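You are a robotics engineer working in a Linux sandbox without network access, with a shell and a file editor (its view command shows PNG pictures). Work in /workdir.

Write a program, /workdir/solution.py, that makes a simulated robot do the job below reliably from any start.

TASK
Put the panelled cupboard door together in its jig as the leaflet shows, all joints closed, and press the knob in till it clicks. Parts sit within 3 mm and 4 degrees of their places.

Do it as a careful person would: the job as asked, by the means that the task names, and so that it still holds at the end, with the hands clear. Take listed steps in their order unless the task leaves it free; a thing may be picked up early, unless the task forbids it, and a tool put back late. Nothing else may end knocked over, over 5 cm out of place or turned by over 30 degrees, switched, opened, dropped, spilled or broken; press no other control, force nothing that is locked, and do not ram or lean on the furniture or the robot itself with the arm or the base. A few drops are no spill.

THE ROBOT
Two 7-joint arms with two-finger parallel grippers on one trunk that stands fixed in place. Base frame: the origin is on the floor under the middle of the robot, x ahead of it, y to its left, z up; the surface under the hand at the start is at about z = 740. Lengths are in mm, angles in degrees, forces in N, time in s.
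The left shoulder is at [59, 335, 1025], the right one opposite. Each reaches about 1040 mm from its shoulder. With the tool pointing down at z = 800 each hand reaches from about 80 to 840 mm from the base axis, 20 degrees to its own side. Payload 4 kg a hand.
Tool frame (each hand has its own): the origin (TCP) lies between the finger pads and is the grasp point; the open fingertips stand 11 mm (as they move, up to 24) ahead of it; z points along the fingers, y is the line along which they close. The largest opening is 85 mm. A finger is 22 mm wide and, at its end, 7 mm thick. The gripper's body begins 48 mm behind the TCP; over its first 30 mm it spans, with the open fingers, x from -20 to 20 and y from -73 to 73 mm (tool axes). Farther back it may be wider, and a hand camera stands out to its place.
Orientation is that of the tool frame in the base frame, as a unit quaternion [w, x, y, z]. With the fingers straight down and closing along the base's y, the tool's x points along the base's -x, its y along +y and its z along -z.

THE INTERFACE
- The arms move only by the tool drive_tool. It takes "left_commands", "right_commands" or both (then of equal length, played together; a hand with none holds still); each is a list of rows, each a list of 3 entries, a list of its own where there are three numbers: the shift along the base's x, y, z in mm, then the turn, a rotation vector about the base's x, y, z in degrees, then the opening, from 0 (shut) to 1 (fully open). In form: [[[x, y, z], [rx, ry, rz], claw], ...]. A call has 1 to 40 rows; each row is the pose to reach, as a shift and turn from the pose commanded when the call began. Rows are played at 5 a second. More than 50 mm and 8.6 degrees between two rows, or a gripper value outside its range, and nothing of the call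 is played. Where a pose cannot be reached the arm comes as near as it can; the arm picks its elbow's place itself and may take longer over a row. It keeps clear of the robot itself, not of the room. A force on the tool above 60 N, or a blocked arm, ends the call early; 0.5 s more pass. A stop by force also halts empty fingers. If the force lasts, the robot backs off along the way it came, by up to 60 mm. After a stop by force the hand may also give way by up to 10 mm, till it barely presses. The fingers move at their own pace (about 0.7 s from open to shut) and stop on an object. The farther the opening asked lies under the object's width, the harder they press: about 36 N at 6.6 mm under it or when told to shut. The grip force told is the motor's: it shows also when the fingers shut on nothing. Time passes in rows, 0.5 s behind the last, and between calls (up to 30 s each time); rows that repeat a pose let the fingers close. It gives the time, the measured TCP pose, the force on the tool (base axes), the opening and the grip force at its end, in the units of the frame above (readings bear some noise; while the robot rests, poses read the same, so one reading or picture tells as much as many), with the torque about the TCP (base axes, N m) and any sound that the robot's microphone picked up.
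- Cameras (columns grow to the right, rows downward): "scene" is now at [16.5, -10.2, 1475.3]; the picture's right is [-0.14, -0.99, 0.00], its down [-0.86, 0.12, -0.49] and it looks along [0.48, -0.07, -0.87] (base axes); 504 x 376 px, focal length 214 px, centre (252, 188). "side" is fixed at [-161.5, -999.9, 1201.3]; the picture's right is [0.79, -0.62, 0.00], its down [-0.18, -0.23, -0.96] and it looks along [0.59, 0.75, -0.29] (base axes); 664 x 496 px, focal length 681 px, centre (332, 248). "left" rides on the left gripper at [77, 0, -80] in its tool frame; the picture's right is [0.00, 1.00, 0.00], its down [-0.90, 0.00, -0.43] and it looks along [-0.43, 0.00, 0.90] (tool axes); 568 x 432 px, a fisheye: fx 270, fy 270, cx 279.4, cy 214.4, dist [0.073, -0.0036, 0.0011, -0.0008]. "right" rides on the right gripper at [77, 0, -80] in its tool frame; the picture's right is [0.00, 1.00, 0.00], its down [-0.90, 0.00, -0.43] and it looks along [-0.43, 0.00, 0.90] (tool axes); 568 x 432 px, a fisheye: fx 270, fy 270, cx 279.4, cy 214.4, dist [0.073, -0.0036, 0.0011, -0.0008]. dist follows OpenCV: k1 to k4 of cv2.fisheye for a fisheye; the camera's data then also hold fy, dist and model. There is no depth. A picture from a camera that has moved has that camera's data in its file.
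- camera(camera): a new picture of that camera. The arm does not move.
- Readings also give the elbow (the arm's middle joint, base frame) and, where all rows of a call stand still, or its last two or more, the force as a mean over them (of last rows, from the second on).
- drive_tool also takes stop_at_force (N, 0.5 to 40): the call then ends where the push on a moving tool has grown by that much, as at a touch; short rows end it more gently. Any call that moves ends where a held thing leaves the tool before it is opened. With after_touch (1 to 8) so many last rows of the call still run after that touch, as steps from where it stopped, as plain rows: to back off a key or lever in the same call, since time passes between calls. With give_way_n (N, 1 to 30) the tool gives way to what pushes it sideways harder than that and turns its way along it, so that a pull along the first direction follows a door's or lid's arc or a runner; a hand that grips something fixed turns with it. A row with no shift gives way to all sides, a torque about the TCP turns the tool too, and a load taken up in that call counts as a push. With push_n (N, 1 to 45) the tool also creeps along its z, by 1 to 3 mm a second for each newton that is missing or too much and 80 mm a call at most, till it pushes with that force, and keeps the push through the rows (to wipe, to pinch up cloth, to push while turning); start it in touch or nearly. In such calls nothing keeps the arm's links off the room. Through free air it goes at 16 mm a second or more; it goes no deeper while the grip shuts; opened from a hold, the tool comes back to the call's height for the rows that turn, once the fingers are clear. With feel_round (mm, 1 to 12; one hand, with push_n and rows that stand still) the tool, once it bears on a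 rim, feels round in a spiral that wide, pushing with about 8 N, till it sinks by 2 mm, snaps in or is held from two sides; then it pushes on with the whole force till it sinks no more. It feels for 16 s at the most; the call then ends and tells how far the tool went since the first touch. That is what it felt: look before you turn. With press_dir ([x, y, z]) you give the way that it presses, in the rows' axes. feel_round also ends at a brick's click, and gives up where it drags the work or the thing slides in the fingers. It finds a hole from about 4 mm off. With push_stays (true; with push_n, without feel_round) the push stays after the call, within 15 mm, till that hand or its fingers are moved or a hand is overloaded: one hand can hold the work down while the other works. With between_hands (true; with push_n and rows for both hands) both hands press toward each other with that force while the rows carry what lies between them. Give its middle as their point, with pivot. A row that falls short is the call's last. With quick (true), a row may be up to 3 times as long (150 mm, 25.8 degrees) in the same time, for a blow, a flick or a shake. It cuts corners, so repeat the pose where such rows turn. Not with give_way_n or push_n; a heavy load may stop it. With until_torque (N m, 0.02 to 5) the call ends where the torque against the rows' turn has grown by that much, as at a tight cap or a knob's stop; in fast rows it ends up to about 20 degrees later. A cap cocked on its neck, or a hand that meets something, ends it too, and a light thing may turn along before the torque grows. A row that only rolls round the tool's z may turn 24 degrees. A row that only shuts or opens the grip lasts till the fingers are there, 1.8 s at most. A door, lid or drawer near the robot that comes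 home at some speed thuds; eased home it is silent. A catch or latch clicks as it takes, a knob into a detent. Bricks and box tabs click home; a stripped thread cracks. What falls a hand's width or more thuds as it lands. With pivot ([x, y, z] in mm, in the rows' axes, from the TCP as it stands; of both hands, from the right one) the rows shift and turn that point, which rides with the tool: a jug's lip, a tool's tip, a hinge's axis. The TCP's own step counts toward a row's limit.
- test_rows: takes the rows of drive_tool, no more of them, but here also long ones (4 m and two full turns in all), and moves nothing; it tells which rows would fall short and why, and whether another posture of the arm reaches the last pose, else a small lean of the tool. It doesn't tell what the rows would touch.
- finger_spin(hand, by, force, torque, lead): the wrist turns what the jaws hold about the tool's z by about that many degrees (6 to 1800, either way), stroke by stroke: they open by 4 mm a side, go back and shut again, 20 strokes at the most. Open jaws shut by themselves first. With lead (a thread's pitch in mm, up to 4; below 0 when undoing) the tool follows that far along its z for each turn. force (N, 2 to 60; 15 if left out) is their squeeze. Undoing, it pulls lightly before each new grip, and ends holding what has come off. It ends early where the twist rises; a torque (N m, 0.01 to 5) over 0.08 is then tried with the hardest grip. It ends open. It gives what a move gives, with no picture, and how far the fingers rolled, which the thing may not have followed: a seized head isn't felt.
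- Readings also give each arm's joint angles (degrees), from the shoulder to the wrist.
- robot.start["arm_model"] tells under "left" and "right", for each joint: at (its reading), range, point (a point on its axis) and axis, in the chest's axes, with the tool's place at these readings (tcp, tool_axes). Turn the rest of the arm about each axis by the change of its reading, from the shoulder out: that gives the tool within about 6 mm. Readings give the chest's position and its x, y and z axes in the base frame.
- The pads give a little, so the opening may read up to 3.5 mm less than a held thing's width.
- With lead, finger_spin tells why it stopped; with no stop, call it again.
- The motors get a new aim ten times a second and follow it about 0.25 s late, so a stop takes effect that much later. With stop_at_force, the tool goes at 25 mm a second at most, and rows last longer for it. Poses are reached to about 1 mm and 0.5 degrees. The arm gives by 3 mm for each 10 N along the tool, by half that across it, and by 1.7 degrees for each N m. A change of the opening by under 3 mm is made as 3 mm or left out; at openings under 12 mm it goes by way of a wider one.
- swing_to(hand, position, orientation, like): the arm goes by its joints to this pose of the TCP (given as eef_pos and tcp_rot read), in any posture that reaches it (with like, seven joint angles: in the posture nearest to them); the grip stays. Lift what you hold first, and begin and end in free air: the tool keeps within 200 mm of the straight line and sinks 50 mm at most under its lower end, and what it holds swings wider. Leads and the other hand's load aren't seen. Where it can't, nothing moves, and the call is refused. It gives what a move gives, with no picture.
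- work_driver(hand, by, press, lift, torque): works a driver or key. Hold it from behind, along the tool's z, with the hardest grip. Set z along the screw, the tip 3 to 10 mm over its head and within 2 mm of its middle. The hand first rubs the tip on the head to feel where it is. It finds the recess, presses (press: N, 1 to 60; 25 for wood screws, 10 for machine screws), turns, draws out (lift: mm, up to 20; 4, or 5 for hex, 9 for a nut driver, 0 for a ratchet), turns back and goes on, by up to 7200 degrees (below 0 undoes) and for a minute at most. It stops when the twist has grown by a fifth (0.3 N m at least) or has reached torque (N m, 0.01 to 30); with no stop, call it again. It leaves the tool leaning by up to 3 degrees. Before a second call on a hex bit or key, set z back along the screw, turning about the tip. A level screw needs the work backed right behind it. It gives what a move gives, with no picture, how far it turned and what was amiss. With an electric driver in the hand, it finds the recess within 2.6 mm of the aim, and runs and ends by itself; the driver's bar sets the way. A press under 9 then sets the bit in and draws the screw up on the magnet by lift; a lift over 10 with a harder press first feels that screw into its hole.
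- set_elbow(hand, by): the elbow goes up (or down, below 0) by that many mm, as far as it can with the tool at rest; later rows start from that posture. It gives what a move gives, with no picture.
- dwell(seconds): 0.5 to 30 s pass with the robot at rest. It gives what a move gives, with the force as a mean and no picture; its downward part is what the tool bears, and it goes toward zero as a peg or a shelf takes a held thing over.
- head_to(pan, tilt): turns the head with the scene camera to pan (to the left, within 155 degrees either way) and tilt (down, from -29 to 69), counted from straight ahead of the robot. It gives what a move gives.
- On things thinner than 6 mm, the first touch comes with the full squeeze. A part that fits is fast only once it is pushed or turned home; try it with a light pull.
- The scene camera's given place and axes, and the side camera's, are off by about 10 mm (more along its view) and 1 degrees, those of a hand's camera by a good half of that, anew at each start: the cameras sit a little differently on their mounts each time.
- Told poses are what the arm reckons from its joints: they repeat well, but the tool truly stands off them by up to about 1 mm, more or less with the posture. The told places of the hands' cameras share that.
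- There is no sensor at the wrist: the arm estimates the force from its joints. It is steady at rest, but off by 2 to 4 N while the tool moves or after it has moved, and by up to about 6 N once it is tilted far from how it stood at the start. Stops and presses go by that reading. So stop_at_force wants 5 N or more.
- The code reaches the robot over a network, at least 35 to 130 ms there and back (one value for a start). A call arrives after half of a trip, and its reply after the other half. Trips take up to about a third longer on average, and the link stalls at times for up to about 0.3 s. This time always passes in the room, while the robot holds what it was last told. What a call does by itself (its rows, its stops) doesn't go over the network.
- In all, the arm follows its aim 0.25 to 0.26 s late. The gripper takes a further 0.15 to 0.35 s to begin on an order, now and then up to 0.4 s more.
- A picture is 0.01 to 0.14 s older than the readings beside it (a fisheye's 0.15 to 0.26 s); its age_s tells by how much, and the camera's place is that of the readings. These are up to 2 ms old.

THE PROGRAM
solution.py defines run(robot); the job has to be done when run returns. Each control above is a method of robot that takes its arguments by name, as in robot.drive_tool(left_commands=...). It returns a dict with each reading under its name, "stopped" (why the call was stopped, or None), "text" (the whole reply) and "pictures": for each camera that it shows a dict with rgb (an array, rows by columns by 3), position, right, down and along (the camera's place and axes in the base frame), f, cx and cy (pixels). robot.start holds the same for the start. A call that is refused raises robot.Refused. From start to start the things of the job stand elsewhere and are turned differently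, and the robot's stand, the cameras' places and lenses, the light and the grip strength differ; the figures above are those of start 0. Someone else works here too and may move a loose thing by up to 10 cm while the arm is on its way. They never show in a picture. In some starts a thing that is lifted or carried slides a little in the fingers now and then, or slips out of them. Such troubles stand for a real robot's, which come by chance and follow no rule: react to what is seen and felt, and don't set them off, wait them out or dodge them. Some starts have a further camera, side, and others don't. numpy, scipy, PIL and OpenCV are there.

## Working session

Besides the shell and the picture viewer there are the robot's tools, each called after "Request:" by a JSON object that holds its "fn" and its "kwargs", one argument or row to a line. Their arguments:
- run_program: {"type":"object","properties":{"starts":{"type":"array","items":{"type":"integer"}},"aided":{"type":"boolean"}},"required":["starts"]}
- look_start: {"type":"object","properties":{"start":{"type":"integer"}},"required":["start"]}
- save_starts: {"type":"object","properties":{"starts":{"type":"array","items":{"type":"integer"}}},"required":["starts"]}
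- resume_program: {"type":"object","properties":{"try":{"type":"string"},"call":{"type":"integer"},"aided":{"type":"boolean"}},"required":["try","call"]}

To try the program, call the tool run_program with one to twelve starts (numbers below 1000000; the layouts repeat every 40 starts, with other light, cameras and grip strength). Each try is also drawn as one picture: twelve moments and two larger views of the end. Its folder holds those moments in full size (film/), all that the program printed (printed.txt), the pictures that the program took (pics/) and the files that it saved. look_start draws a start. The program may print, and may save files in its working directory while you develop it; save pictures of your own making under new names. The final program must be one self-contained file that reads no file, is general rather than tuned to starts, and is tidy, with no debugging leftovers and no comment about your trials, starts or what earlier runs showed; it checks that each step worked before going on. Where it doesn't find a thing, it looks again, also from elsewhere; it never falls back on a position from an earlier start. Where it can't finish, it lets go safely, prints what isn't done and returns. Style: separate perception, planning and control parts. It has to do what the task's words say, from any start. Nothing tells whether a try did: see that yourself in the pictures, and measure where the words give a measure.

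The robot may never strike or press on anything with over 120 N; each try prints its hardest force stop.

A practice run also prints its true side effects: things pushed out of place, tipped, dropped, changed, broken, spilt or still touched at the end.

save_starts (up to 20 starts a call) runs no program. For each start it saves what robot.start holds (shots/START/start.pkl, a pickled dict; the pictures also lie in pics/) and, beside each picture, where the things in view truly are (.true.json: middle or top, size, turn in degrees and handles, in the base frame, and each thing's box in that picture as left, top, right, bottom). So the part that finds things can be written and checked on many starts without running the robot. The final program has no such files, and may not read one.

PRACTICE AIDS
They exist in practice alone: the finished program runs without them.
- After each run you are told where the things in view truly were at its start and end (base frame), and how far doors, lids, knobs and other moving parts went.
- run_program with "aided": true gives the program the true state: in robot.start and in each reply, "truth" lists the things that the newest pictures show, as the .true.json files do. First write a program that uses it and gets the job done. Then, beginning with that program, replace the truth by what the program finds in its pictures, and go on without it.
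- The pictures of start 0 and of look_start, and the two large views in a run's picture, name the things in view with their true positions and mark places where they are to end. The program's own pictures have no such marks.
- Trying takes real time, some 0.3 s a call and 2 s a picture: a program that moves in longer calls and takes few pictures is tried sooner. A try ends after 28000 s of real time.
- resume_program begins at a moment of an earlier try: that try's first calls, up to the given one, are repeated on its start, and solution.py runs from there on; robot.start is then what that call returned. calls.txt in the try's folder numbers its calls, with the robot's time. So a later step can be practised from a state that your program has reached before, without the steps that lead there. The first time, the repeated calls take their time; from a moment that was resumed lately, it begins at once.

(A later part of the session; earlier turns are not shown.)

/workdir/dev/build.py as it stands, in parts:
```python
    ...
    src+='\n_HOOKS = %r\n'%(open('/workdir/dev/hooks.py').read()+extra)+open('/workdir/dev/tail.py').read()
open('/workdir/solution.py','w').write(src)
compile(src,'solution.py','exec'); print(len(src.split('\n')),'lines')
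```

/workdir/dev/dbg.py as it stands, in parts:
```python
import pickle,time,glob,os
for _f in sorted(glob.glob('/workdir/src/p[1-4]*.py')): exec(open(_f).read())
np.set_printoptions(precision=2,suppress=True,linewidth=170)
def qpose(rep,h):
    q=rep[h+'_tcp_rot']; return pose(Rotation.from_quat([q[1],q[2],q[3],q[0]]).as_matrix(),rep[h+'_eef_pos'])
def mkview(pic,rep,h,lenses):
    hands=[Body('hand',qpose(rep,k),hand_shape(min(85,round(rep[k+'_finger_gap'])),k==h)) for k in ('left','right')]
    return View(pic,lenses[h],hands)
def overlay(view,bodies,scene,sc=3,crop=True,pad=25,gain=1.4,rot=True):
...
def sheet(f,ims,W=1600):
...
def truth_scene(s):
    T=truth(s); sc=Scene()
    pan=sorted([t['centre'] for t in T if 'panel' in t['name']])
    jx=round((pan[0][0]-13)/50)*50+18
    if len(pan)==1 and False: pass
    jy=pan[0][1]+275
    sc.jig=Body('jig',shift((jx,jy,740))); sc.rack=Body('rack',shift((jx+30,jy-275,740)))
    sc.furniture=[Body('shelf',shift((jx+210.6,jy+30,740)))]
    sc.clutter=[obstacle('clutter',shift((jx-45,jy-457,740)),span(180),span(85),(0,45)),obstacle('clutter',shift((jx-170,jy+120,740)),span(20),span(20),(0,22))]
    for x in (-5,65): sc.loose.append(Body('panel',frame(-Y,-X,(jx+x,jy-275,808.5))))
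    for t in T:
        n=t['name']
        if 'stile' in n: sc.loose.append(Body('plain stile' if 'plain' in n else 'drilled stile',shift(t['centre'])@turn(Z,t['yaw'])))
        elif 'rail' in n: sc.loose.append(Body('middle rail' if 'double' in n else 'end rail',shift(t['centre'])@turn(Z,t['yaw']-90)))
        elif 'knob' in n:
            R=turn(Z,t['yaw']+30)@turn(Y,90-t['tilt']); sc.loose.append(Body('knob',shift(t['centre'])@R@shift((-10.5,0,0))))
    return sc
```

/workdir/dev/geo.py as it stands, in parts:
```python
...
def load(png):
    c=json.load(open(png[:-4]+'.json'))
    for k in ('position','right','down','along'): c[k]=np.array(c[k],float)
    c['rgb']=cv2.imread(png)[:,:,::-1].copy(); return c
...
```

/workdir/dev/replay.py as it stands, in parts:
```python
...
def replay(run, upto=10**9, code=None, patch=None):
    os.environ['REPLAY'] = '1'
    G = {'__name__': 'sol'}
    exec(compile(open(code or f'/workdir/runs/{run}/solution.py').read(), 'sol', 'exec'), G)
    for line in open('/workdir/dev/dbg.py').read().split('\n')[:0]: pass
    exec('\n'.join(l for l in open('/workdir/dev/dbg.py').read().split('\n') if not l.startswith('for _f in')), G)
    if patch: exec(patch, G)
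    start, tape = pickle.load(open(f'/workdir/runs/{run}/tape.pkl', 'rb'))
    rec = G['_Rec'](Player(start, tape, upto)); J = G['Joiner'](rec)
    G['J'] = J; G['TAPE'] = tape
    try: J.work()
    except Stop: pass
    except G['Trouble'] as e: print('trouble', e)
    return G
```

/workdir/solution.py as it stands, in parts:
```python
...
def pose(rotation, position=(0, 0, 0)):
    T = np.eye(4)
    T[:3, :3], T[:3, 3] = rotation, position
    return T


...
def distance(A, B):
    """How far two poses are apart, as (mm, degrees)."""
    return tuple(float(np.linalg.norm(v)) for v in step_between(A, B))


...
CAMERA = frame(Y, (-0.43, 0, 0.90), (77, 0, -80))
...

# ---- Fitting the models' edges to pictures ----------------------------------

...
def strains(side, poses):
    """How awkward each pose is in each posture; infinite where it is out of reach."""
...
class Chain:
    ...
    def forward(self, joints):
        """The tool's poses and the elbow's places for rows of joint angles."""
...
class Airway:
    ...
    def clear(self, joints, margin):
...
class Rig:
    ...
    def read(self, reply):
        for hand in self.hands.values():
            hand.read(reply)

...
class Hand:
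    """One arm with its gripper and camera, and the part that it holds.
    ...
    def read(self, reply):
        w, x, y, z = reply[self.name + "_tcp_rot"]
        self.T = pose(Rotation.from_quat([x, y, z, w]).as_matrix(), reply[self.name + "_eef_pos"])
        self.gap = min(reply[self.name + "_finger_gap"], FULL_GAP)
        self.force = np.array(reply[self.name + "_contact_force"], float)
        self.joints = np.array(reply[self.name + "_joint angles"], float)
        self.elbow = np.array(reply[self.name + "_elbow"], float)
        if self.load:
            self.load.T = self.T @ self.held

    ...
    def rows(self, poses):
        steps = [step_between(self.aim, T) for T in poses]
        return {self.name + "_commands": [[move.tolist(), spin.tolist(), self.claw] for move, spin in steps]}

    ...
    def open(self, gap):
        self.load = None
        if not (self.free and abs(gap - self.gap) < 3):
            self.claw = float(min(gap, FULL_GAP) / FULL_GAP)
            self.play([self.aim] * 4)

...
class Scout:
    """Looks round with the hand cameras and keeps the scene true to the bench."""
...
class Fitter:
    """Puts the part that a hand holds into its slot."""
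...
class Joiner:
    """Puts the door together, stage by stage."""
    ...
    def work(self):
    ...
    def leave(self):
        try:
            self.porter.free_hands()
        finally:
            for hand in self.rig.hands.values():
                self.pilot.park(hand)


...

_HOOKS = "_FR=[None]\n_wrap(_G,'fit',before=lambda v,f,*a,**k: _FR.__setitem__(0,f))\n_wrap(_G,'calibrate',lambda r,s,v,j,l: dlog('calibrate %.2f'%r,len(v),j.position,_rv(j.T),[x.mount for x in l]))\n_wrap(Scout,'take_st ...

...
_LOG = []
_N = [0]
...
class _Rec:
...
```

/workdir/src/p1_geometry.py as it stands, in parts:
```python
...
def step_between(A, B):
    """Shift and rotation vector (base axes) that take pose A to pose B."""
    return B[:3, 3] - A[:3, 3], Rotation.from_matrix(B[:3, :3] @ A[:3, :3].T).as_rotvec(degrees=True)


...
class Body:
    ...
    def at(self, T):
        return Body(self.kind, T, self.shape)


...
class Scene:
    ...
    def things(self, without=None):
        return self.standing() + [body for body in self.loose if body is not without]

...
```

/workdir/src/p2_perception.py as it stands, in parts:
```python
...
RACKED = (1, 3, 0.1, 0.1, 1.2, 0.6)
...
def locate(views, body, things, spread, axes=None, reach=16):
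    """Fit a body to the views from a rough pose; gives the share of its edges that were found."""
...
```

```bash
cd /workdir && cat > dev/mock.py <<'EOF'
"""Kinematic dry run of planning and control on true layouts (no pictures)."""
import sys, os, pickle, time
os.environ['REPLAY']='1'; os.environ['OMP_NUM_THREADS']='1'; os.environ['OPENBLAS_NUM_THREADS']='1'
exec(compile(open('/workdir/solution.py').read(),'sol','exec'))
exec('\n'.join(l for l in open('/workdir/dev/dbg.py').read().split('\n') if not l.startswith('for _f in')))
class Fake:
    class Refused(Exception): pass
    def __init__(s,n):
        s.start=pickle.load(open(f'/workdir/shots/{n}/start.pkl','rb')); s.r={k:v for k,v in s.start.items() if k!='pictures'}; s.r['clock']=0; s.width={}; s.swings=0
        s.T={h:qpose(s.start,h) for h in ('left','right')}; s.chain={}
    def reply(s,text=''):
        for h in s.T:
            x,y,z,w=Rotation.from_matrix(s.T[h][:3,:3]).as_quat(); s.r[h+'_eef_pos']=s.T[h][:3,3].tolist(); s.r[h+'_tcp_rot']=[w,x,y,z]
            s.r[h+'_elbow']=s.chain[h].forward(np.array([s.r[h+'_joint angles']]))[1][0]
        return dict(s.r,stopped=None,text=text)
    def follow(s,h,rows):
        q=np.array(s.r[h+'_joint angles']); T0=s.T[h]; T=T0
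        for m,r,c in rows:
            T=pose(Rotation.from_rotvec(r,degrees=True).as_matrix()@T0[:3,:3],T0[:3,3]+m)
            if distance(T,T0)[0]<1e-6 and distance(T,T0)[1]<1e-6: continue
            cost,J=strains(1 if h=='left' else -1,T[None]); d=np.abs(J[0]-q).sum(1)+np.where(np.isfinite(cost[0]),0,1e5)
            if d.min()>=1e5: return None,None
            q=J[0,d.argmin()]
        return T,q
    def drive_tool(s,**k):
        for h in s.T:
            rows=k.get(h+'_commands')
            if rows:
                assert 1<=len(rows)<=40
                T,q=s.follow(h,rows)
                if T is not None: s.T[h]=T; s.r[h+'_joint angles']=q
                s.r[h+'_finger_gap']=rows[-1][2]*85 if rows[-1][2]>0 else s.width[h]
                s.r['clock']+=0.6+0.2*len(rows)
        return s.reply('click')
    def test_rows(s,**k):
        h=list(k)[0].split('_')[0]
        return {'text':'ok' if s.follow(h,k[h+'_commands'])[0] is not None else 'rows fall short'}
    def swing_to(s,hand,position,orientation,like):
        w,x,y,z=orientation; s.T[hand]=pose(Rotation.from_quat([x,y,z,w]).as_matrix(),position); s.r[hand+'_joint angles']=like; s.r['clock']+=3.9; s.swings+=1
        return s.reply()
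    def dwell(s,seconds): s.r['clock']+=1; return s.reply()
def dry(n,edit=None):
    _LOG.clear(); _N[0]=0
    F=Fake(n); rec=_Rec(F); J=Joiner(rec); tr=truth_scene(n)
    if edit: edit(tr)
    for h in J.rig.hands.values(): F.chain[h.name]=h.chain
    def bearings(me):
        for k in ('jig','rack','furniture','clutter','loose'): setattr(me.scene,k,getattr(tr,k))
    Scout.get_bearings=bearings
    Scout.take_stock=lambda me,v=None:None
    Scout.check_place=Scout.measure_load=lambda *a,**k:None
    Hand.look=lambda h:type('V',(),{'T':h.T@CAMERA})
    def confirm(me):
        me.plan.part.T=me.scene.jig.T@me.slot.T; me.scene.loose.remove(me.plan.part); me.scene.door[me.slot.name]=me.plan.part
    Fitter.confirm=confirm
    if not hasattr(Hand,'_shut'): Hand._shut=Hand.shut
    def shut(h,w): F.width[h.name]=w; return h._shut(w)
    Hand.shut=shut
    exec(open('/workdir/dev/mock_extra.py').read(),globals(),{'F':F,'J':J}) if os.path.exists('/workdir/dev/mock_extra.py') else None
    t=time.process_time(); err=''
    try: J.work(); J.leave()
    except Trouble as e: err='FAIL '+str(e)
    L='\n'.join(_LOG); open(f'/tmp/mock_{n}.txt','w').write(L)
    print(n,'clock %d'%F.r['clock'],'swings',F.swings,'cpu %d'%(time.process_time()-t),'lays',[l.split('LAY ')[1].split(' [')[0] for l in _LOG if 'LAY' in l],'hand',L.count('HANDOVER'),'noway',L.count('no way'),'nopost',L.count('post []'),'costs',[l.split()[-1] for l in _LOG if 'INSTALL' in l],[l[6:70] for l in _LOG if 'TROUBLE' in l][:3],err,flush=True)
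    return J
if __name__=='__main__':
    for n in eval(sys.argv[1]): dry(n)
EOF
time python dev/mock.py "[0,1]" 2>&1 | cut -c1-400
```

```text
0 clock 518 swings 80 cpu 17 lays ['knob'] hand 2 noway 5 nopost 0 costs ['2.4', '0.0', '0.3', '1.2', '0.0', '0.1', '1.9', '0.0'] [] 
Looking again, since no knob can be taken.
Looking again, since no knob can be taken.
1 clock 405 swings 63 cpu 13 lays [] hand 2 noway 5 nopost 0 costs ['2.4', '0.0', '0.1', '0.9', '0.0', '0.1', '2.3'] ['TROUBLE no knob can be taken ', 'TROUBLE no knob can be taken ', 'TROUBLE no knob can be taken '] FAIL no knob can be taken
real	0m31.598s
user	0m31.444s
sys	0m0.144s
```

```bash
cd /workdir && (python dev/mock.py "range(2,21)" > /tmp/m1.txt 2>&1 & python dev/mock.py "range(21,40)" > /tmp/m2.txt 2>&1 &) ; sleep 1; echo started
```

```text
started
```

Request:
{"fn": "run_program", "kwargs": {
  "starts": [0,2,3,5]
}}

```text
start 0: the program ran to its end; ended at 663 s after 347 calls; force stops 0; side effects: none; picture: runs/011_start0/film.png
truly, at the start (base frame, mm): plain oak stile middle [618.0, 327.0, 750.0], turned -4.0 degrees; drilled oak stile middle [503.0, 204.0, 750.0], turned -16.0 degrees; oak end rail middle [449.0, -24.0, 750.0], turned -102.0 degrees; oak end rail middle [471.0, -351.0, 750.0], turned 112.0 degrees; oak double grooved rail middle [466.0, -152.0, 750.0], turned -149.0 degrees; raised ash panel middle [613.0, -315.0, 808.0], turned -90.0 degrees; raised ash panel middle [683.0, -315.0, 808.0], turned -90.0 degrees; turned walnut knob middle [373.0, -135.0, 751.0], turned -102.0 degrees; yellow duster middle [573.0, -497.0, 765.0], its own corners [[450.0, -554.0, 761.0], [402.0, -488.0, 761.0], [698.0, -437.0, 774.0], [745.0, -509.0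, 761.0]], 37% lying open; polished walnut board middle [573.0, -497.0, 750.0], turned -90.0 degrees
truly, at the end (base frame, mm): plain oak stile middle [618.0, -40.0, 770.0], turned -90.0 degrees; drilled oak stile middle [503.0, 204.0, 750.0], turned -16.0 degrees; oak end rail middle [618.0, 92.0, 843.0], turned -90.0 degrees; oak end rail middle [617.0, -172.0, 843.0], turned 90.0 degrees; oak double grooved rail middle [618.0, -40.0, 843.0], turned -90.0 degrees; raised ash panel middle [613.0, -315.0, 808.0], turned -90.0 degrees; raised ash panel middle [683.0, -315.0, 808.0], turned -90.0 degrees; turned walnut knob middle [373.0, -135.0, 751.0], turned -102.0 degrees; yellow duster middle [573.0, -497.0, 765.0], its own corners [[450.0, -554.0, 761.0], [402.0, -488.0, 761.0], [698.0, -437.0, 774.0], [745.0, -509.0, 761.0]], 37% lying open; polished walnut board middle [573.0, -497.0, 750.0], turned -90.0 degrees
Looking again, since the panel is not where it should be.
Looking again, since the panel is not where it should be.
Giving up, since the panel is not where it should be.
Not done: right panel, left panel, top stile, knob.

start 2: the program ran to its end; ended at 590 s after 348 calls; force stops 0; side effects: none; picture: runs/011_start2/film.png
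truly, at the start (base frame, mm): plain oak stile middle [677.0, 223.0, 750.0], turned -5.0 degrees; drilled oak stile middle [598.0, 146.0, 750.0], turned -2.0 degrees; oak end rail middle [450.0, -142.0, 750.0], turned 95.0 degrees; oak end rail middle [442.0, -427.0, 750.0], turned -91.0 degrees; oak double grooved rail middle [497.0, -324.0, 750.0], turned 55.0 degrees; raised ash panel middle [613.0, -365.0, 808.0], turned -90.0 degrees; raised ash panel middle [683.0, -365.0, 808.0], turned -90.0 degrees; turned walnut knob middle [397.0, -43.0, 751.0], turned 121.0 degrees; yellow duster middle [573.0, -547.0, 765.0], its own corners [[450.0, -604.0, 761.0], [402.0, -539.0, 761.0], [698.0, -487.0, 774.0], [745.0, -559.0, 761.0]], 37% lying open; polished walnut board middle [573.0, -547.0, 750.0], turned -90.0 degrees
truly, at the end (base frame, mm): plain oak stile middle [618.0, -89.0, 770.0], turned -90.0 degrees; drilled oak stile middle [598.0, 146.0, 750.0], turned -2.0 degrees; oak end rail middle [617.0, 43.0, 843.0], turned -91.0 degrees; oak end rail middle [442.0, -427.0, 750.0], turned -91.0 degrees; oak double grooved rail middle [617.0, -89.0, 843.0], turned -90.0 degrees; raised ash panel middle [611.0, -366.0, 808.0], turned -90.0 degrees; raised ash panel middle [683.0, -365.0, 808.0], turned -90.0 degrees; turned walnut knob middle [397.0, -43.0, 751.0], turned 121.0 degrees; yellow duster middle [573.0, -547.0, 765.0], its own corners [[450.0, -604.0, 761.0], [402.0, -539.0, 761.0], [698.0, -487.0, 774.0], [745.0, -559.0, 761.0]], 37% lying open; polished walnut board middle [573.0, -547.0, 750.0], turned -90.0 degrees
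Looking again, since no end rail can be taken.
Looking again, since no end rail can be taken.
Giving up, since no end rail can be taken.
Not done: right rail, right panel, left panel, top stile, knob.

start 3: the program ran to its end; ended at 706 s after 421 calls; force stops 0; side effects: none; picture: runs/011_start3/film.png
truly, at the start (base frame, mm): plain oak stile middle [547.0, 347.0, 750.0], turned 158.0 degrees; drilled oak stile middle [498.0, 214.0, 750.0], turned -171.0 degrees; oak end rail middle [474.0, -95.0, 750.0], turned -172.0 degrees; oak end rail middle [436.0, -336.0, 750.0], turned -96.0 degrees; oak double grooved rail middle [381.0, -200.0, 750.0], turned -11.0 degrees; raised ash panel middle [563.0, -315.0, 808.0], turned -90.0 degrees; raised ash panel middle [633.0, -315.0, 808.0], turned -90.0 degrees; turned walnut knob middle [366.0, -14.0, 751.0], turned -158.0 degrees; yellow duster middle [523.0, -497.0, 765.0], its own corners [[400.0, -554.0, 761.0], [352.0, -488.0, 761.0], [648.0, -437.0, 774.0], [695.0, -509.0, 761.0]], 37% lying open; polished walnut board middle [523.0, -497.0, 750.0], turned -90.0 degrees; leaflet middle [875.0, 14.0, 953.0], turned -90.0 degrees
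truly, at the end (base frame, mm): plain oak stile middle [568.0, -40.0, 770.0], turned -90.0 degrees; drilled oak stile middle [498.0, 214.0, 750.0], turned -171.0 degrees; oak end rail middle [568.0, -172.0, 843.0], turned 90.0 degrees; oak end rail middle [568.0, 92.0, 843.0], turned -90.0 degrees; oak double grooved rail middle [568.0, -40.0, 843.0], turned 89.0 degrees; raised ash panel middle [563.0, -315.0, 808.0], turned -90.0 degrees; raised ash panel middle [633.0, -315.0, 808.0], turned -90.0 degrees; turned walnut knob middle [366.0, -14.0, 751.0], turned -158.0 degrees; yellow duster middle [523.0, -497.0, 765.0], its own corners [[400.0, -554.0, 761.0], [352.0, -488.0, 761.0], [648.0, -437.0, 774.0], [695.0, -509.0, 761.0]], 37% lying open; polished walnut board middle [523.0, -497.0, 750.0], turned -90.0 degrees
Looking again, since the left hand finds no way to [551. -39. 914.].
Looking again, since the panel is not where it should be.
Looking again, since the panel is not where it should be.
Giving up, since the panel is not where it should be.
Not done: right panel, left panel, top stile, knob.

start 5: the program ran to its end; ended at 668 s after 379 calls; force stops 0; side effects: none; picture: runs/011_start5/film.png
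truly, at the start (base frame, mm): plain oak stile middle [634.0, 306.0, 750.0], turned -174.0 degrees; drilled oak stile middle [602.0, 221.0, 750.0], turned -177.0 degrees; oak end rail middle [461.0, -234.0, 750.0], turned 70.0 degrees; oak end rail middle [489.0, -329.0, 750.0], turned -102.0 degrees; oak double grooved rail middle [454.0, -112.0, 750.0], turned -132.0 degrees; raised ash panel middle [613.0, -315.0, 808.0], turned -90.0 degrees; raised ash panel middle [683.0, -315.0, 808.0], turned -90.0 degrees; turned walnut knob middle [437.0, 118.0, 751.0], turned -56.0 degrees; yellow duster middle [573.0, -497.0, 765.0], its own corners [[450.0, -554.0, 761.0], [402.0, -489.0, 761.0], [698.0, -437.0, 774.0], [745.0, -509.0, 761.0]], 37% lying open; polished walnut board middle [573.0, -497.0, 750.0], turned -90.0 degrees
truly, at the end (base frame, mm): plain oak stile middle [618.0, -40.0, 770.0], turned 90.0 degrees; drilled oak stile middle [602.0, 221.0, 750.0], turned -177.0 degrees; oak end rail middle [618.0, -172.0, 843.0], turned 90.0 degrees; oak end rail middle [618.0, 92.0, 843.0], turned -90.0 degrees; oak double grooved rail middle [618.0, -40.0, 843.0], turned -90.0 degrees; raised ash panel middle [613.0, -315.0, 808.0], turned -90.0 degrees; raised ash panel middle [683.0, -315.0, 808.0], turned -90.0 degrees; turned walnut knob middle [437.0, 118.0, 751.0], turned -56.0 degrees; yellow duster middle [573.0, -497.0, 765.0], its own corners [[450.0, -554.0, 761.0], [402.0, -489.0, 761.0], [698.0, -437.0, 774.0], [745.0, -509.0, 761.0]], 37% lying open; polished walnut board middle [573.0, -497.0, 750.0], turned -90.0 degrees
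Looking again, since the fingers did not shut on the middle rail.
Looking again, since the panel is not where it should be.
Looking again, since the panel is not where it should be.
Giving up, since the panel is not where it should be.
Not done: right panel, left panel, top stile, knob.
```

```bash
cd /workdir; cat /tmp/m1.txt /tmp/m2.txt | grep -v Looking | cut -c1-260; grep -v "post \|groove\|stock\|clutter" runs/011_start0/log.txt | cut -c1-200
```

```text
2 clock 144 swings 21 cpu 2 lays [] hand 1 noway 2 nopost 0 costs ['2.4', '0.2', '0.3'] ['TROUBLE no end rail can be taken ', 'TROUBLE no end rail can be taken ', 'TROUBLE no end rail can be taken '] FAIL no end rail can be taken
3 clock 471 swings 68 cpu 21 lays ['knob'] hand 2 noway 5 nopost 0 costs ['2.0', '0.1', '0.6', '1.1', '0.0', '0.0', '2.5', '0.1'] [] 
4 clock 250 swings 37 cpu 12 lays [] hand 1 noway 1 nopost 0 costs ['2.5', '0.0', '0.1', '0.3', '0.8'] ['TROUBLE no panel can be taken ', 'TROUBLE no panel can be taken ', 'TROUBLE no panel can be taken '] FAIL no panel can be taken
5 clock 357 swings 51 cpu 11 lays [] hand 2 noway 4 nopost 0 costs ['1.9', '0.0', '0.5', '0.6', '0.0', '0.1', '2.4'] ['TROUBLE no knob can be taken ', 'TROUBLE no knob can be taken ', 'TROUBLE no knob can be taken '] FAIL no knob can be taken
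6 clock 136 swings 19 cpu 4 lays [] hand 1 noway 1 nopost 0 costs ['2.4', '0.0', '0.0'] ['TROUBLE no end rail can be taken ', 'TROUBLE no end rail can be taken ', 'TROUBLE no end rail can be taken '] FAIL no end rail can be taken
7 clock 414 swings 61 cpu 23 lays ['end rail'] hand 2 noway 5 nopost 0 costs ['2.0', '0.0', '0.0', '0.0', '0.0', '0.1', '2.4'] ['TROUBLE no knob can be taken ', 'TROUBLE no knob can be taken ', 'TROUBLE no knob can be taken '] FAIL no knob can be taken
8 clock 177 swings 29 cpu 6 lays [] hand 1 noway 2 nopost 0 costs ['2.4', '0.0', '0.4'] ['TROUBLE no end rail can be taken ', 'TROUBLE no end rail can be taken ', 'TROUBLE no end rail can be taken '] FAIL no end rail can be taken
9 clock 132 swings 18 cpu 3 lays [] hand 1 noway 1 nopost 0 costs ['2.5', '0.0', '0.4'] ['TROUBLE no middle rail can be taken ', 'TROUBLE no middle rail can be taken ', 'TROUBLE no middle rail can be taken '] FAIL no middle rail can be taken
10 clock 137 swings 19 cpu 3 lays [] hand 1 noway 1 nopost 0 costs ['2.3', '0.2', '0.4'] ['TROUBLE no middle rail can be taken ', 'TROUBLE no middle rail can be taken ', 'TROUBLE no middle rail can be taken '] FAIL no middle rail can be taken
11 clock 381 swings 57 cpu 13 lays [] hand 2 noway 5 nopost 0 costs ['2.4', '0.6', '0.6', '1.4', '0.0', '0.0', '2.4'] ['TROUBLE no knob can be taken ', 'TROUBLE no knob can be taken ', 'TROUBLE no knob can be taken '] FAIL no knob can be taken
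12 clock 500 swings 74 cpu 19 lays ['knob'] hand 2 noway 7 nopost 0 costs ['2.4', '0.1', '0.6', '1.4', '0.0', '0.0', '2.2', '0.1'] [] 
13 clock 491 swings 73 cpu 17 lays ['knob'] hand 2 noway 6 nopost 0 costs ['1.9', '0.1', '0.1', '0.4', '0.7', '3.5', '2.9', '0.0'] [] 
14 clock 181 swings 28 cpu 5 lays ['knob'] hand 1 noway 2 nopost 0 costs ['2.4', '0.1', '0.2'] ['TROUBLE no end rail can be taken ', 'TROUBLE no end rail can be taken ', 'TROUBLE no end rail can be taken '] FAIL no end rail can be taken
15 clock 314 swings 46 cpu 9 lays [] hand 1 noway 14 nopost 0 costs ['2.3', '0.0', '0.3', '0.8', '0.1', '0.8', '0.8', '0.8'] ['TROUBLE the right hand finds no way to [ 668.   66. 1041.] ', 'TROUBLE the right hand finds no way to [ 668.   66. 1041.] ', 'TROUBLE
16 clock 240 swings 35 cpu 6 lays [] hand 1 noway 2 nopost 0 costs ['2.0', '0.0', '0.1', '1.6', '0.8'] ['TROUBLE no panel can be taken ', 'TROUBLE no panel can be taken ', 'TROUBLE no panel can be taken '] FAIL no panel can be taken
17 clock 504 swings 77 cpu 21 lays ['knob'] hand 2 noway 7 nopost 0 costs ['1.9', '0.1', '0.1', '0.1', '0.0', '0.0', '2.2', '0.0'] [] 
18 clock 358 swings 51 cpu 10 lays [] hand 2 noway 4 nopost 0 costs ['2.4', '0.1', '0.2', '1.4', '0.0', '0.0', '2.4'] ['TROUBLE no knob can be taken ', 'TROUBLE no knob can be taken ', 'TROUBLE no knob can be taken '] FAIL no knob can be taken
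19 clock 460 swings 66 cpu 14 lays ['knob'] hand 2 noway 3 nopost 0 costs ['2.4', '0.0', '0.1', '0.9', '0.0', '0.1', '2.2', '0.0'] [] 
20 clock 495 swings 74 cpu 12 lays ['knob'] hand 2 noway 5 nopost 0 costs ['2.3', '0.0', '0.2', '0.4', '0.0', '0.1', '2.2', '0.0'] [] 
21 clock 325 swings 49 cpu 10 lays [] hand 1 noway 15 nopost 0 costs ['2.4', '0.0', '0.0', '0.3', '0.1', '0.8', '0.8', '0.8'] ['TROUBLE the right hand finds no way to [ 668.   66. 1041.] ', 'TROUBLE the right hand finds no way to [ 668.   66. 1041.] ', 'TROUBL
22 clock 442 swings 67 cpu 17 lays ['end rail'] hand 2 noway 7 nopost 0 costs ['1.9', '0.0', '0.2', '0.2', '0.2', '1.4', '2.4'] ['TROUBLE no knob can be taken ', 'TROUBLE no knob can be taken ', 'TROUBLE no knob can be taken '] FAIL no knob can be taken
23 clock 147 swings 22 cpu 3 lays [] hand 1 noway 2 nopost 0 costs ['2.4', '0.0', '0.5'] ['TROUBLE no end rail can be taken ', 'TROUBLE no end rail can be taken ', 'TROUBLE no end rail can be taken '] FAIL no end rail can be taken
24 clock 222 swings 35 cpu 186 lays [] hand 1 noway 50 nopost 0 costs ['2.4', '0.1', '0.5', '1.7', '0.0', '0.0', '0.0'] ['TROUBLE the right hand finds no way to [ 563. -265.  931.] ', 'TROUBLE the right hand finds no way to [ 563. -265.  931.] ', 'TROUBLE the 
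25 clock 146 swings 22 cpu 3 lays [] hand 1 noway 2 nopost 0 costs ['2.5', '0.1', '0.1'] ['TROUBLE no end rail can be taken ', 'TROUBLE no end rail can be taken ', 'TROUBLE no end rail can be taken '] FAIL no end rail can be taken
26 clock 375 swings 55 cpu 43 lays ['drilled stile', 'drilled stile'] hand 4 noway 12 nopost 0 costs ['2.5', '0.0', '0.1', '0.3', '0.6', '3.2', '2.5', '2.5', '2.5'] ['TROUBLE the right hand finds no way to [ 405.   72. 1038.] ', 'TROUBLE the right hand finds n
27 clock 131 swings 18 cpu 2 lays [] hand 1 noway 1 nopost 0 costs ['1.9', '0.0', '0.2'] ['TROUBLE no end rail can be taken ', 'TROUBLE no end rail can be taken ', 'TROUBLE no end rail can be taken '] FAIL no end rail can be taken
28 clock 140 swings 20 cpu 3 lays [] hand 1 noway 1 nopost 0 costs ['1.9', '0.3', '1.4'] ['TROUBLE no middle rail can be taken ', 'TROUBLE no middle rail can be taken ', 'TROUBLE no middle rail can be taken '] FAIL no middle rail can be taken
29 clock 374 swings 56 cpu 13 lays [] hand 2 noway 4 nopost 0 costs ['1.9', '0.1', '0.6', '0.8', '0.0', '0.1', '2.3'] ['TROUBLE no knob can be taken ', 'TROUBLE no knob can be taken ', 'TROUBLE no knob can be taken '] FAIL no knob can be taken
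30 clock 159 swings 25 cpu 4 lays [] hand 1 noway 2 nopost 0 costs ['2.0', '0.0', '0.3'] ['TROUBLE no end rail can be taken ', 'TROUBLE no end rail can be taken ', 'TROUBLE no end rail can be taken '] FAIL no end rail can be taken
31 clock 498 swings 75 cpu 16 lays ['knob'] hand 2 noway 5 nopost 0 costs ['1.9', '0.0', '1.0', '2.5', '0.0', '0.0', '2.2', '0.0'] [] 
32 clock 467 swings 67 cpu 36 lays ['knob'] hand 2 noway 6 nopost 0 costs ['2.4', '0.0', '0.3', '0.6', '0.0', '0.1', '2.2', '0.0'] ['TROUBLE the left hand finds no way to [423.  46. 831.] '] 
33 clock 491 swings 72 cpu 15 lays ['knob'] hand 2 noway 5 nopost 0 costs ['2.4', '0.1', '0.2', '1.5', '0.0', '0.1', '2.0', '0.1'] [] 
34 clock 448 swings 61 cpu 14 lays ['knob'] hand 2 noway 3 nopost 0 costs ['2.4', '0.0', '0.5', '0.5', '0.0', '0.1', '1.9', '0.0'] [] 
35 clock 516 swings 77 cpu 14 lays ['knob', 'knob', 'knob'] hand 2 noway 4 nopost 0 costs ['2.4', '0.0', '0.1', '0.1', '0.0', '0.1', '2.2', '0.0', '0.0', '0.0'] ['TROUBLE the door cannot be held ', 'TROUBLE the door cannot be held ', 'TROUBLE the door cannot b
36 clock 166 swings 26 cpu 6 lays [] hand 1 noway 2 nopost 0 costs ['1.9', '0.0', '0.2'] ['TROUBLE no end rail can be taken ', 'TROUBLE no end rail can be taken ', 'TROUBLE no end rail can be taken '] FAIL no end rail can be taken
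37 clock 372 swings 55 cpu 11 lays [] hand 2 noway 4 nopost 0 costs ['2.3', '0.1', '0.4', '0.8', '0.0', '0.0', '1.9'] ['TROUBLE no knob can be taken ', 'TROUBLE no knob can be taken ', 'TROUBLE no knob can be taken '] FAIL no knob can be taken
38 clock 484 swings 68 cpu 13 lays ['end rail', 'knob'] hand 2 noway 4 nopost 0 costs ['1.9', '0.0', '0.3', '0.0', '0.0', '0.1', '2.0', '0.0'] [] 
39 clock 488 swings 73 cpu 43 lays ['knob'] hand 2 noway 11 nopost 0 costs ['1.9', '0.0', '0.4', '1.1', '0.0', '0.0', '1.9', '0.0'] ['TROUBLE the right hand finds no way to [404. -89. 831.] ', 'TROUBLE the right hand finds no way to [423. -94. 831.] '] 
[ 29]   no way right [576. -56. 924.] [ 578. -163.  862.] [ 0.26  0.76 -0.6 ]
[ 29]   no way right [576. -56. 924.] [ 504. -131.  836.] [ 0.71  0.56 -0.44]
[ 45]   no way left [578.  87. 861.] [504.  55. 836.] [ 0.71 -0.56 -0.44]
[ 53] calibrate 0.94 11 [618.07 -39.87 740.  ] [0.   0.   0.02] [array([ 6.74,  0.33, -1.46,  0.93, -0.6 , -0.18]), array([-1.97, -1.91,  5.74, -0.35,  0.24,  0.23])]
[ 56]   no way right [ 397. -170.  819.] [ 389. -116.  833.] [ 0.09 -0.3  -0.95]
[ 60]   likeliest knob [ 368.48 -125.1   753.69]
[ 60]   no way left [ 400.  480. 1050.] [513. 155. 847.] [ 0.13  0.43 -0.89]
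[ 64]   no way right [ 400. -480. 1050.] [ 465. -284.  837.] [ 0.12 -0.64 -0.76]
[ 77]   no way right [ 454. -236.  822.] [644. 253. 832.] [ 0.    0.7  -0.71]
[ 84]   no way left [ 400.  480. 1050.] [512. -79. 819.] [-0.48 -0.54 -0.69]
[ 92] INSTALL bottom stile 2.4
[ 92] TAKE plain stile [617.7  327.57 750.  ] 1 cost 0.5 toolz [ 0.34 -0.02 -0.94]
[100]   place [-3.09  0.93  0.  ] [-0.    0.   -0.08] match 0.95 119
[102]   feel left (10,) False went [  0.5   0.2 -33.8] left [-0.44 -0.01  0.29] F [ 2.2 -1.3  1.5]
[104]   taken option 0 gap 35.8 [-32.  47. -46. 111.  74.  31. 121.]
[104] HANDOVER [ 400.    0. 1000.] [-0.5  -0.87  0.  ] [-36.55   0.    17.99] [ 4.59 12.62  0.  ]
[108]   load 1 moved(tool) [0.75 0.04 2.2 ] [-0.05  4.38  0.  ] match 1.00 102 err [2.34 0.34 1.23] cam [0.2] rest [0.95]
[118]   load 2 moved(tool) [-1.5   0.34  1.2 ] [ 0.06  0.04 -0.03] match 0.96 203 err [1.66 0.29 0.83] cam [0.5, 0.2] rest [0.91]
[120]   feel right (10,) False went [-22.2  28.1 -18.5] left [ 0.58 -0.02  0.13] F [-5.2  1.5 -1.7]
[132]   load 2 moved(tool) [ 5.2   0.16 -0.77] [-0.38 -0.07  0.14] match 0.90 283 err [0.23 0.15 0.13] cam [0.7, 0.8] rest [0.9]
[136]   load 2 moved(tool) [-0.1  -0.16 -0.02] [-0.38  0.24  0.04] match 0.91 263 err [0.23 0.13 0.13] cam [0.4, 1.1] rest [0.9]
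[138]   feel right (8,) True went [ -0.5   0.4 -28.3] left [ 0.07 -0.12 -5.46] F [-1.4  0.7  1.6]
[138]   short -0.54
[139]   feel right (18,) False went [0.1 0.1 0. ] left [-0.03 -0.22 -8.46] F [-4.9 -1.6 13.1]
[139]   short -0.54
[144] CONFIRMED bottom stile [ 0.1   0.05 -0.45] [-0.21  0.75 -0.05] 0.98 334
[144] INSTALL middle rail 0.0
[144] TAKE middle rail [ 465.38 -152.18  750.  ] -1 cost 0.0 toolz [-0.36  0.61 -0.71]
[154]   place [ 0.15  0.22 -0.  ] [ 0.   -0.    0.11] match 1.00 132
[156]   feel right (10,) False went [  0.3   0.7 -33.8] left [-0.19 -0.33 -0.27] F [-3.4  0.7 -0.3]
[158]   taken option 0 gap 35.8 [-17.  57. -26.  90. -20.  61. 132.]
[158]   no way right [ 468. -156.  801.] [602. -40. 889.] [ 0.71  0.   -0.71]
[171]   load 2 moved(tool) [-0.14  0.05  4.39] [-0.08  1.74 -0.06] match 0.99 173 err [0.2  0.19 0.17] cam [0.4, 0.6] rest [0.95, 0.96]
[175]   load 2 moved(tool) [ 0.07 -0.22 -0.13] [-0.03  0.07 -0.03] match 0.96 173 err [0.19 0.19 0.16] cam [0.3, 0.5] rest [0.93, 0.97]
[177]   feel right (8,) True went [  0.4  -0.3 -21.9] left [-0.64  0.   -5.09] F [3.9 0.1 3.5]
[177]   short -0.91
[178]   feel right (18,) False went [-0.2  0.1 -0.2] left [-0.44 -0.1  -7.89] F [ 0.1 -2.4 15. ]
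[178]   short -1.11
[183] CONFIRMED middle rail [ 0.31 -0.08 -1.58] [ 0.   -0.17  0.22] 0.90 314
[183] INSTALL left rail 0.3
[183] TAKE end rail [448.79 -24.83 750.  ] 1 cost 0.2 toolz [-0.49  0.1  -0.87]
[184]   no way left [581.  78. 850.] [447. -24. 832.] [-0.49  0.1  -0.87]
[196]   place [-0.46  1.19 -0.  ] [-0.    0.   -0.03] match 1.00 132
[198]   feel left (10,) False went [  0.3   0.8 -33.9] left [-0.04 -0.31  0.12] F [ 2.4  0.4 -0.3]
[200]   taken option 0 gap 35.8 [ 28.  66. -22.  51.   6.  92. 149.]
[215]   load 2 moved(tool) [ 0.45  0.42 -0.24] [ 0.28 -0.11 -0.15] match 0.88 170 err [0.17 0.17 0.25] cam [1.4, 0.7] rest [0.96, 0.98, 0.86]
[219]   load 2 moved(tool) [-0.22  0.15  0.03] [0.08 0.18 0.05] match 0.87 170 err [0.14 0.14 0.23] cam [1.3, 0.5] rest [0.92, 0.97, 0.86]
[221]   feel left (8,) True went [  0.8   0.3 -21.5] left [-0.34 -0.29 -5.31] F [ 2.  -0.9  0.8]
[221]   short -0.69
[222]   feel left (18,) False went [ 0.1  0.  -0.2] left [-0.44 -0.29 -8.11] F [-0.3  0.7 12.2]
[222]   short -0.89
[227] CONFIRMED left rail [-0.07 -0.03 -0.75] [-0.12  0.15 -0.3 ] 0.91 309
[227] INSTALL right rail 1.2
[227] TAKE end rail [ 470.46 -350.65  750.  ] -1 cost 0.3 toolz [-0.46 -0.19 -0.87]
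[230]   no way right [512. -16. 821.] [ 469. -351.  832.] [-0.46 -0.19 -0.87]
[239]   place [-0.03  0.41 -0.  ] [-0.    0.   -0.19] match 0.98 132
[241]   feel right (10,) False went [  0.2  -0.3 -33.1] left [-0.15  0.07 -0.67] F [-2.3 -0.1  0.9]
[243]   taken option 0 gap 35.8 [ -23.   65.  -55.   82. -134.  -91.  -18.]
[258]   load 2 moved(tool) [ 0.68 -0.73  0.2 ] [-0.12 -0.35  0.25] match 0.95 177 err [0.15 0.16 0.2 ] cam [0.6, 0.9] rest [0.96, 0.95, 0.92, 0.0]
[262]   load 2 moved(tool) [0.18 0.13 0.16] [-0.08  0.    0.11] match 0.97 195 err [0.12 0.14 0.17] cam [0.5, 0.9] rest [0.93, 0.96, 0.89, 0.0]
[264]   feel right (8,) True went [ -0.3  -0.3 -21.7] left [-0.07  0.12 -4.94] F [2.1 0.  4.4]
[264]   short -1.06
[265]   feel right (18,) False went [ 0.1  0.1 -0.1] left [-0.17  0.02 -7.84] F [-2.3 -1.7 17.5]
[265]   short -1.16
[270] CONFIRMED right rail [-0.72 -0.09 -1.37] [ 0.01 -0.16  0.53] 0.93 320
[270] INSTALL right panel 0.0
[270] TAKE panel [ 613.25 -315.15  808.49] -1 cost 0.0 toolz [ 0.  0. -1.]
[279] TROUBLE the panel is not where it should be (last fit 0.37 142)
[309] INSTALL right panel 0.0
[309] TAKE panel [ 682.69 -314.53  808.48] -1 cost 0.0 toolz [-0. -0. -1.]
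[314] TROUBLE the panel is not where it should be (last fit 0.40 187)
[340] INSTALL right panel 0.0
[340] TAKE panel [ 682.69 -314.53  808.48] -1 cost 0.0 toolz [-0. -0. -1.]
[345] TROUBLE the panel is not where it should be (last fit 0.44 186)
[347] cpu 38 clock [663.3] pics 73
```

```bash
cd /workdir && cat > /tmp/a.py <<'EOF'
import sys; sys.path.insert(0,'/workdir/dev')
from replay import replay
G=replay('011_start0',315,patch="VV=[]\n_wrap(Scout,'check_place',before=lambda me,p,v: VV.append((p,p.T.copy(),v[0])))")
exec('''
sc=J.scene
ims=[overlay(v,[p.at(T)],sc.things(p),sc=2,crop=False) for p,T,v in VV[-2:]]
sheet('/tmp/o.png',ims,W=2400)
''',G)
EOF
time python /tmp/a.py; grep "TROUBLE" -B6 runs/011_start5/log.txt | grep -v "post \|groove\|stock\|clutter" | head -8 | cut -c1-200;  grep "TROUBLE" -B14 runs/011_start3/log.txt | head -16 | cut -c1-200
```

```text
Looking again, since the panel is not where it should be.
Looking again, since the panel is not where it should be.
[103]   place [ 1.65 -0.66  0.  ] [-0.   -0.    0.12] match 1.00 119
[105]   feel left (10,) False went [  0.2   0.8 -33.6] left [ 0.11 -0.13  0.09] F [ 1.8  0.8 -1.4]
[107]   taken option 0 gap 36.0 [-12.  42. -25. 107.  57.  24. -61.]
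[107] HANDOVER [ 450. -110. 1000.] [-1.  0.  0.] [36.55  0.   17.99] [-4.59 12.62  0.  ]
[110]   load 1 moved(tool) [-0.06  0.4   0.17] [-0.02 -0.05 -0.05] match 0.93 54 err [3.77 0.33 1.53] cam [0.4] rest [0.99]
[115] REFUSED swing_to it found no way there; nothing moved
[115] TROUBLE swing_to was refused: it found no way there; nothing moved (last fit 0.93 54)
--
[157]   short 24.34
[162]   load 2 moved(tool) [ 0.45 -0.42  0.53] [-0.4  -0.12  0.06] match 0.88 332 err [0.17 0.14 0.12] cam [0.6, 1.2] rest [0.88]
[164]   feel right (8,) True went [  0.6  -0.2 -28.7] left [-0.53 -0.32 -5.71] F [-0.1 -0.5  0.3]
[164]   short -0.29
[165]   feel right (18,) False went [ 0.1  0.1 -0.1] left [-0.63 -0.42 -8.61] F [-4.  -3.1 13.6]
[165]   short -0.39
[170] CONFIRMED bottom stile [-0.37  0.27 -0.09] [-0.02  0.54 -0.05] 0.89 370
[170] INSTALL middle rail 0.1
[170] TAKE middle rail [ 381.94 -199.85  750.  ] 1 cost 0.0 toolz [-0.13 -0.7  -0.71]
[176]   place [-1.43 -0.76 -0.  ] [0.   0.   0.11] match 0.97 132
[178]   feel left (10,) False went [  0.4  -0.3 -34. ] left [-0.24 -0.14 -0.47] F [1.3 0.4 3.3]
[180]   taken option 0 gap 36.0 [ 19.  54. -29. 102. 114. -19. -51.]
[180]   no way left [ 386. -172.  801.] [551. -39. 914.] [ 0.7   0.   -0.71]
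[184] REFUSED swing_to it found no way there; nothing moved
[184] TROUBLE swing_to was refused: it found no way there; nothing moved (last fit 0.97 132)
[185] REFUSED swing_to it found no way there; nothing moved
real	0m33.342s
user	0m40.771s
sys	0m0.300s
```

View /tmp/o.png

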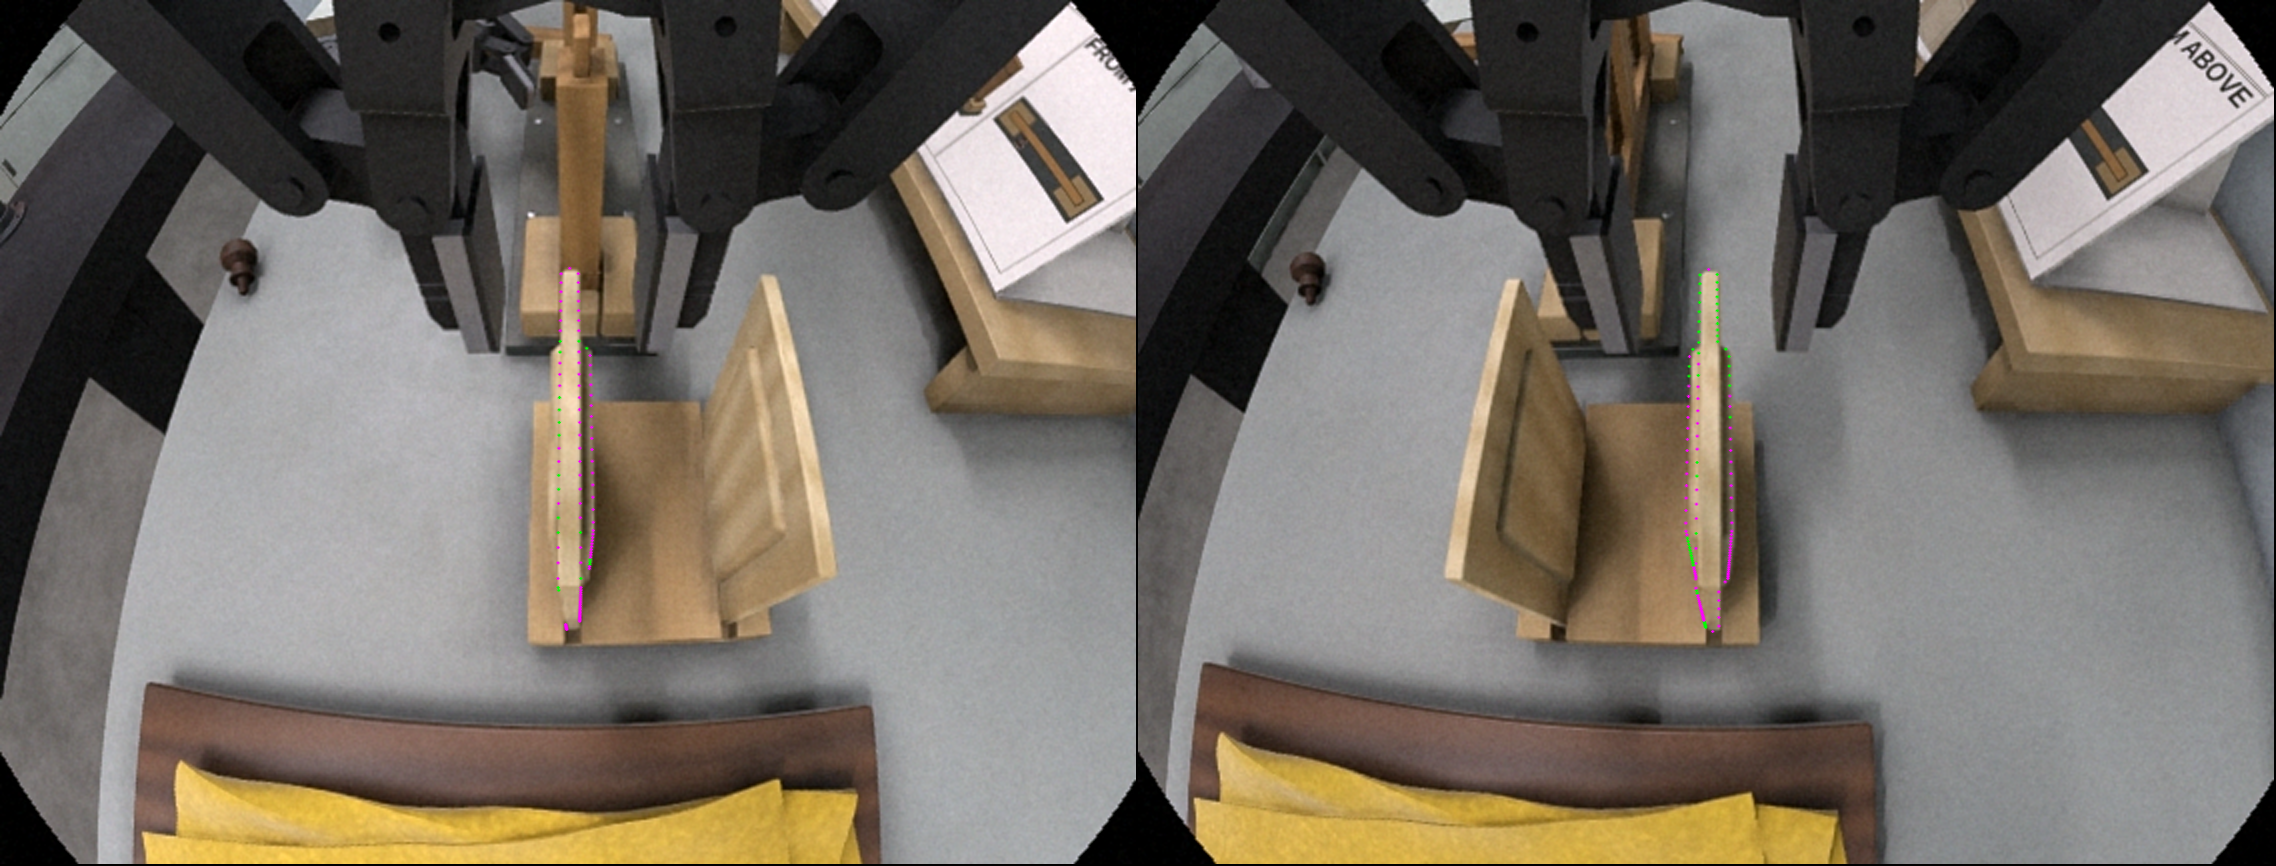

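```bash
cd /workdir && cat > /tmp/a.py <<'EOF'
import sys; sys.path.insert(0,'/workdir/dev')
from replay import replay
G=replay('011_start0',346,patch="VV=[]\n_wrap(Scout,'check_place',before=lambda me,p,v: VV.append((p,p.T.copy(),v[0])))\nLL=[]\n_wrap(Hand,'look',after=lambda r,s,h: LL.append((_N[0],h.name,r)))")
exec('''
sc=J.scene; ims=[]
for p,T,v in VV[-3:]:
    b=p.at(T); m=locate([v],b,sc.things(p),RACKED); print(m,step_between(T,b.T),v.offset)
    ims.append(overlay(v,[b],sc.things(p),sc=6,pad=14))
sheet('/tmp/o.png',ims,W=2400)
''',G)
EOF
time python /tmp/a.py; cat dev/dims.py | head -50
```

```text
Looking again, since the panel is not where it should be.
Looking again, since the panel is not where it should be.
trouble the panel is not where it should be
0.7079178240007242 (array([-1.07,  1.4 ,  0.  ]), array([-0.  , -0.5 , -0.37])) [-0.27 -0.04 -0.01  0.01 -0.05 -0.02]
0.5092882499922928 (array([-0.75, -1.01, -0.  ]), array([-0.  ,  0.2 , -0.85])) [-0.19  0.07 -0.07 -0.01 -0.03 -0.03]
0.45471516516618044 (array([ 0.07, -0.74, -0.01]), array([-0.  , -0.01,  0.22])) [ 0.02  0.08 -0.12 -0.02 -0.    0.01]
exec(open('/workdir/dev/dbg.py').read())
import json
from scipy.spatial import cKDTree
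def loadview(png,L,gap=85):
    c=json.load(open(png[:-4]+'.json')); c['rgb']=cv2.imread(png)[:,:,::-1].copy()
    h='left' if 'left' in png.split('/')[-1] else 'right'
    told=frame(c['right'],c['along'],c['position'])
    v=View(c,L[h],[Body('hand',told@inv(CAMERA),hand_shape(gap,True))]); v.name=png
    return v
def fit_dims(groups,builders,P,spread,windows=(2.5,1.5,1.0),fixed_mount=False):
    """groups: list of (views,frees,scene,lenses). builders: kind->f(P). P dict of params; spread dict of free params"""
    names=list(spread); P0=dict(P)
    for window in windows:
        shapes={k:f(P) for k,f in builders.items()}; D={}
        for k,f in builders.items():
            d=[]
            for n in names:
                s2=f({**P,n:P[n]+1e-3})
                if len(s2.points)==len(shapes[k].points) and np.abs(s2.points-shapes[k].points).max()<0.01: d.append((s2.points-shapes[k].points)/1e-3)
                else:
                    i=cKDTree(s2.points).query(shapes[k].points)[1]; dd=(s2.points[i]-shapes[k].points)/1e-3; dd[np.abs(dd).max(1)>5]=0; d.append(dd)
            D[k]=(np.array(d),cKDTree(shapes[k].points))
        blocks=[]
        for views,frees,scene,lenses in groups:
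            for b in scene:
                if b.kind in shapes: b.shape=shapes[b.kind]
            blocks+= [('f',f) for f in frees]+[('v',v) for v in views]+[('l',l) for l in lenses]
        idx={id(o):i for i,(t,o) in enumerate(blocks)}; N=len(blocks)*6+len(names)
        spreads=np.concatenate([o.spread if t=='f' else ARM_SPREAD if t=='v' else MOUNT_SPREAD for t,o in blocks]+[[spread[n] for n in names]])
        values=np.concatenate([o.value if t=='f' else o.offset if t=='v' else o.mount for t,o in blocks]+[[P[n]-P0[n] for n in names]])
        import scipy.sparse as sp
        S=[];PL=[];ST=[];W=[];OW=[]
        for views,frees,scene,lenses in groups:
            for view in views:
                col=view.colours()
                for free in frees:
                    for body in free.bodies:
                        e=Edges(view,col,body,scene,np.ceil(2*window+1))
                        if not len(e.points): continue
                        s=np.zeros((len(e.points),N)); i=idx[id(free)]*6; s[:,i:i+6]=e.by_body(free); i=idx[id(view)]*6; s[:,i:i+6]=e.by_camera()
                        if view.lens in lenses: i=idx[id(view.lens)]*6; s[:,i:i+6]=e.by_camera()
                        if body.kind in D and names:
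                            d,tree=D[body.kind]; k=tree.query(apply(inv(body.T),e.points))[1]
                            g=e.gradient@e.rotation@body.T[:3,:3]
                            s[:,N-len(names):]=np.einsum('pni,ni->np',d[:,k],g)
                        pl,st=e.peaks(); S.append(sp.csr_matrix(s));PL.append(pl);ST.append(st);W.append(e.weight*np.where(e.outline,1,0.5));OW.append(np.full(len(pl),idx[id(free)]))
        S=sp.vstack(S).tocsr();PL,ST,W,OW=map(np.concatenate,(PL,ST,W,OW))
        change=np.zeros(N);rows=np.arange(S.shape[0])
        for width in window*np.array([1.0,0.8,0.6,0.5,0.4]):
            misses=PL-(S@change)[:,None]; ch=(ST/(1+(misses/width)**2)**2).argmax(1); miss=misses[rows,ch]
real	0m38.263s
user	0m46.456s
sys	0m0.397s
```

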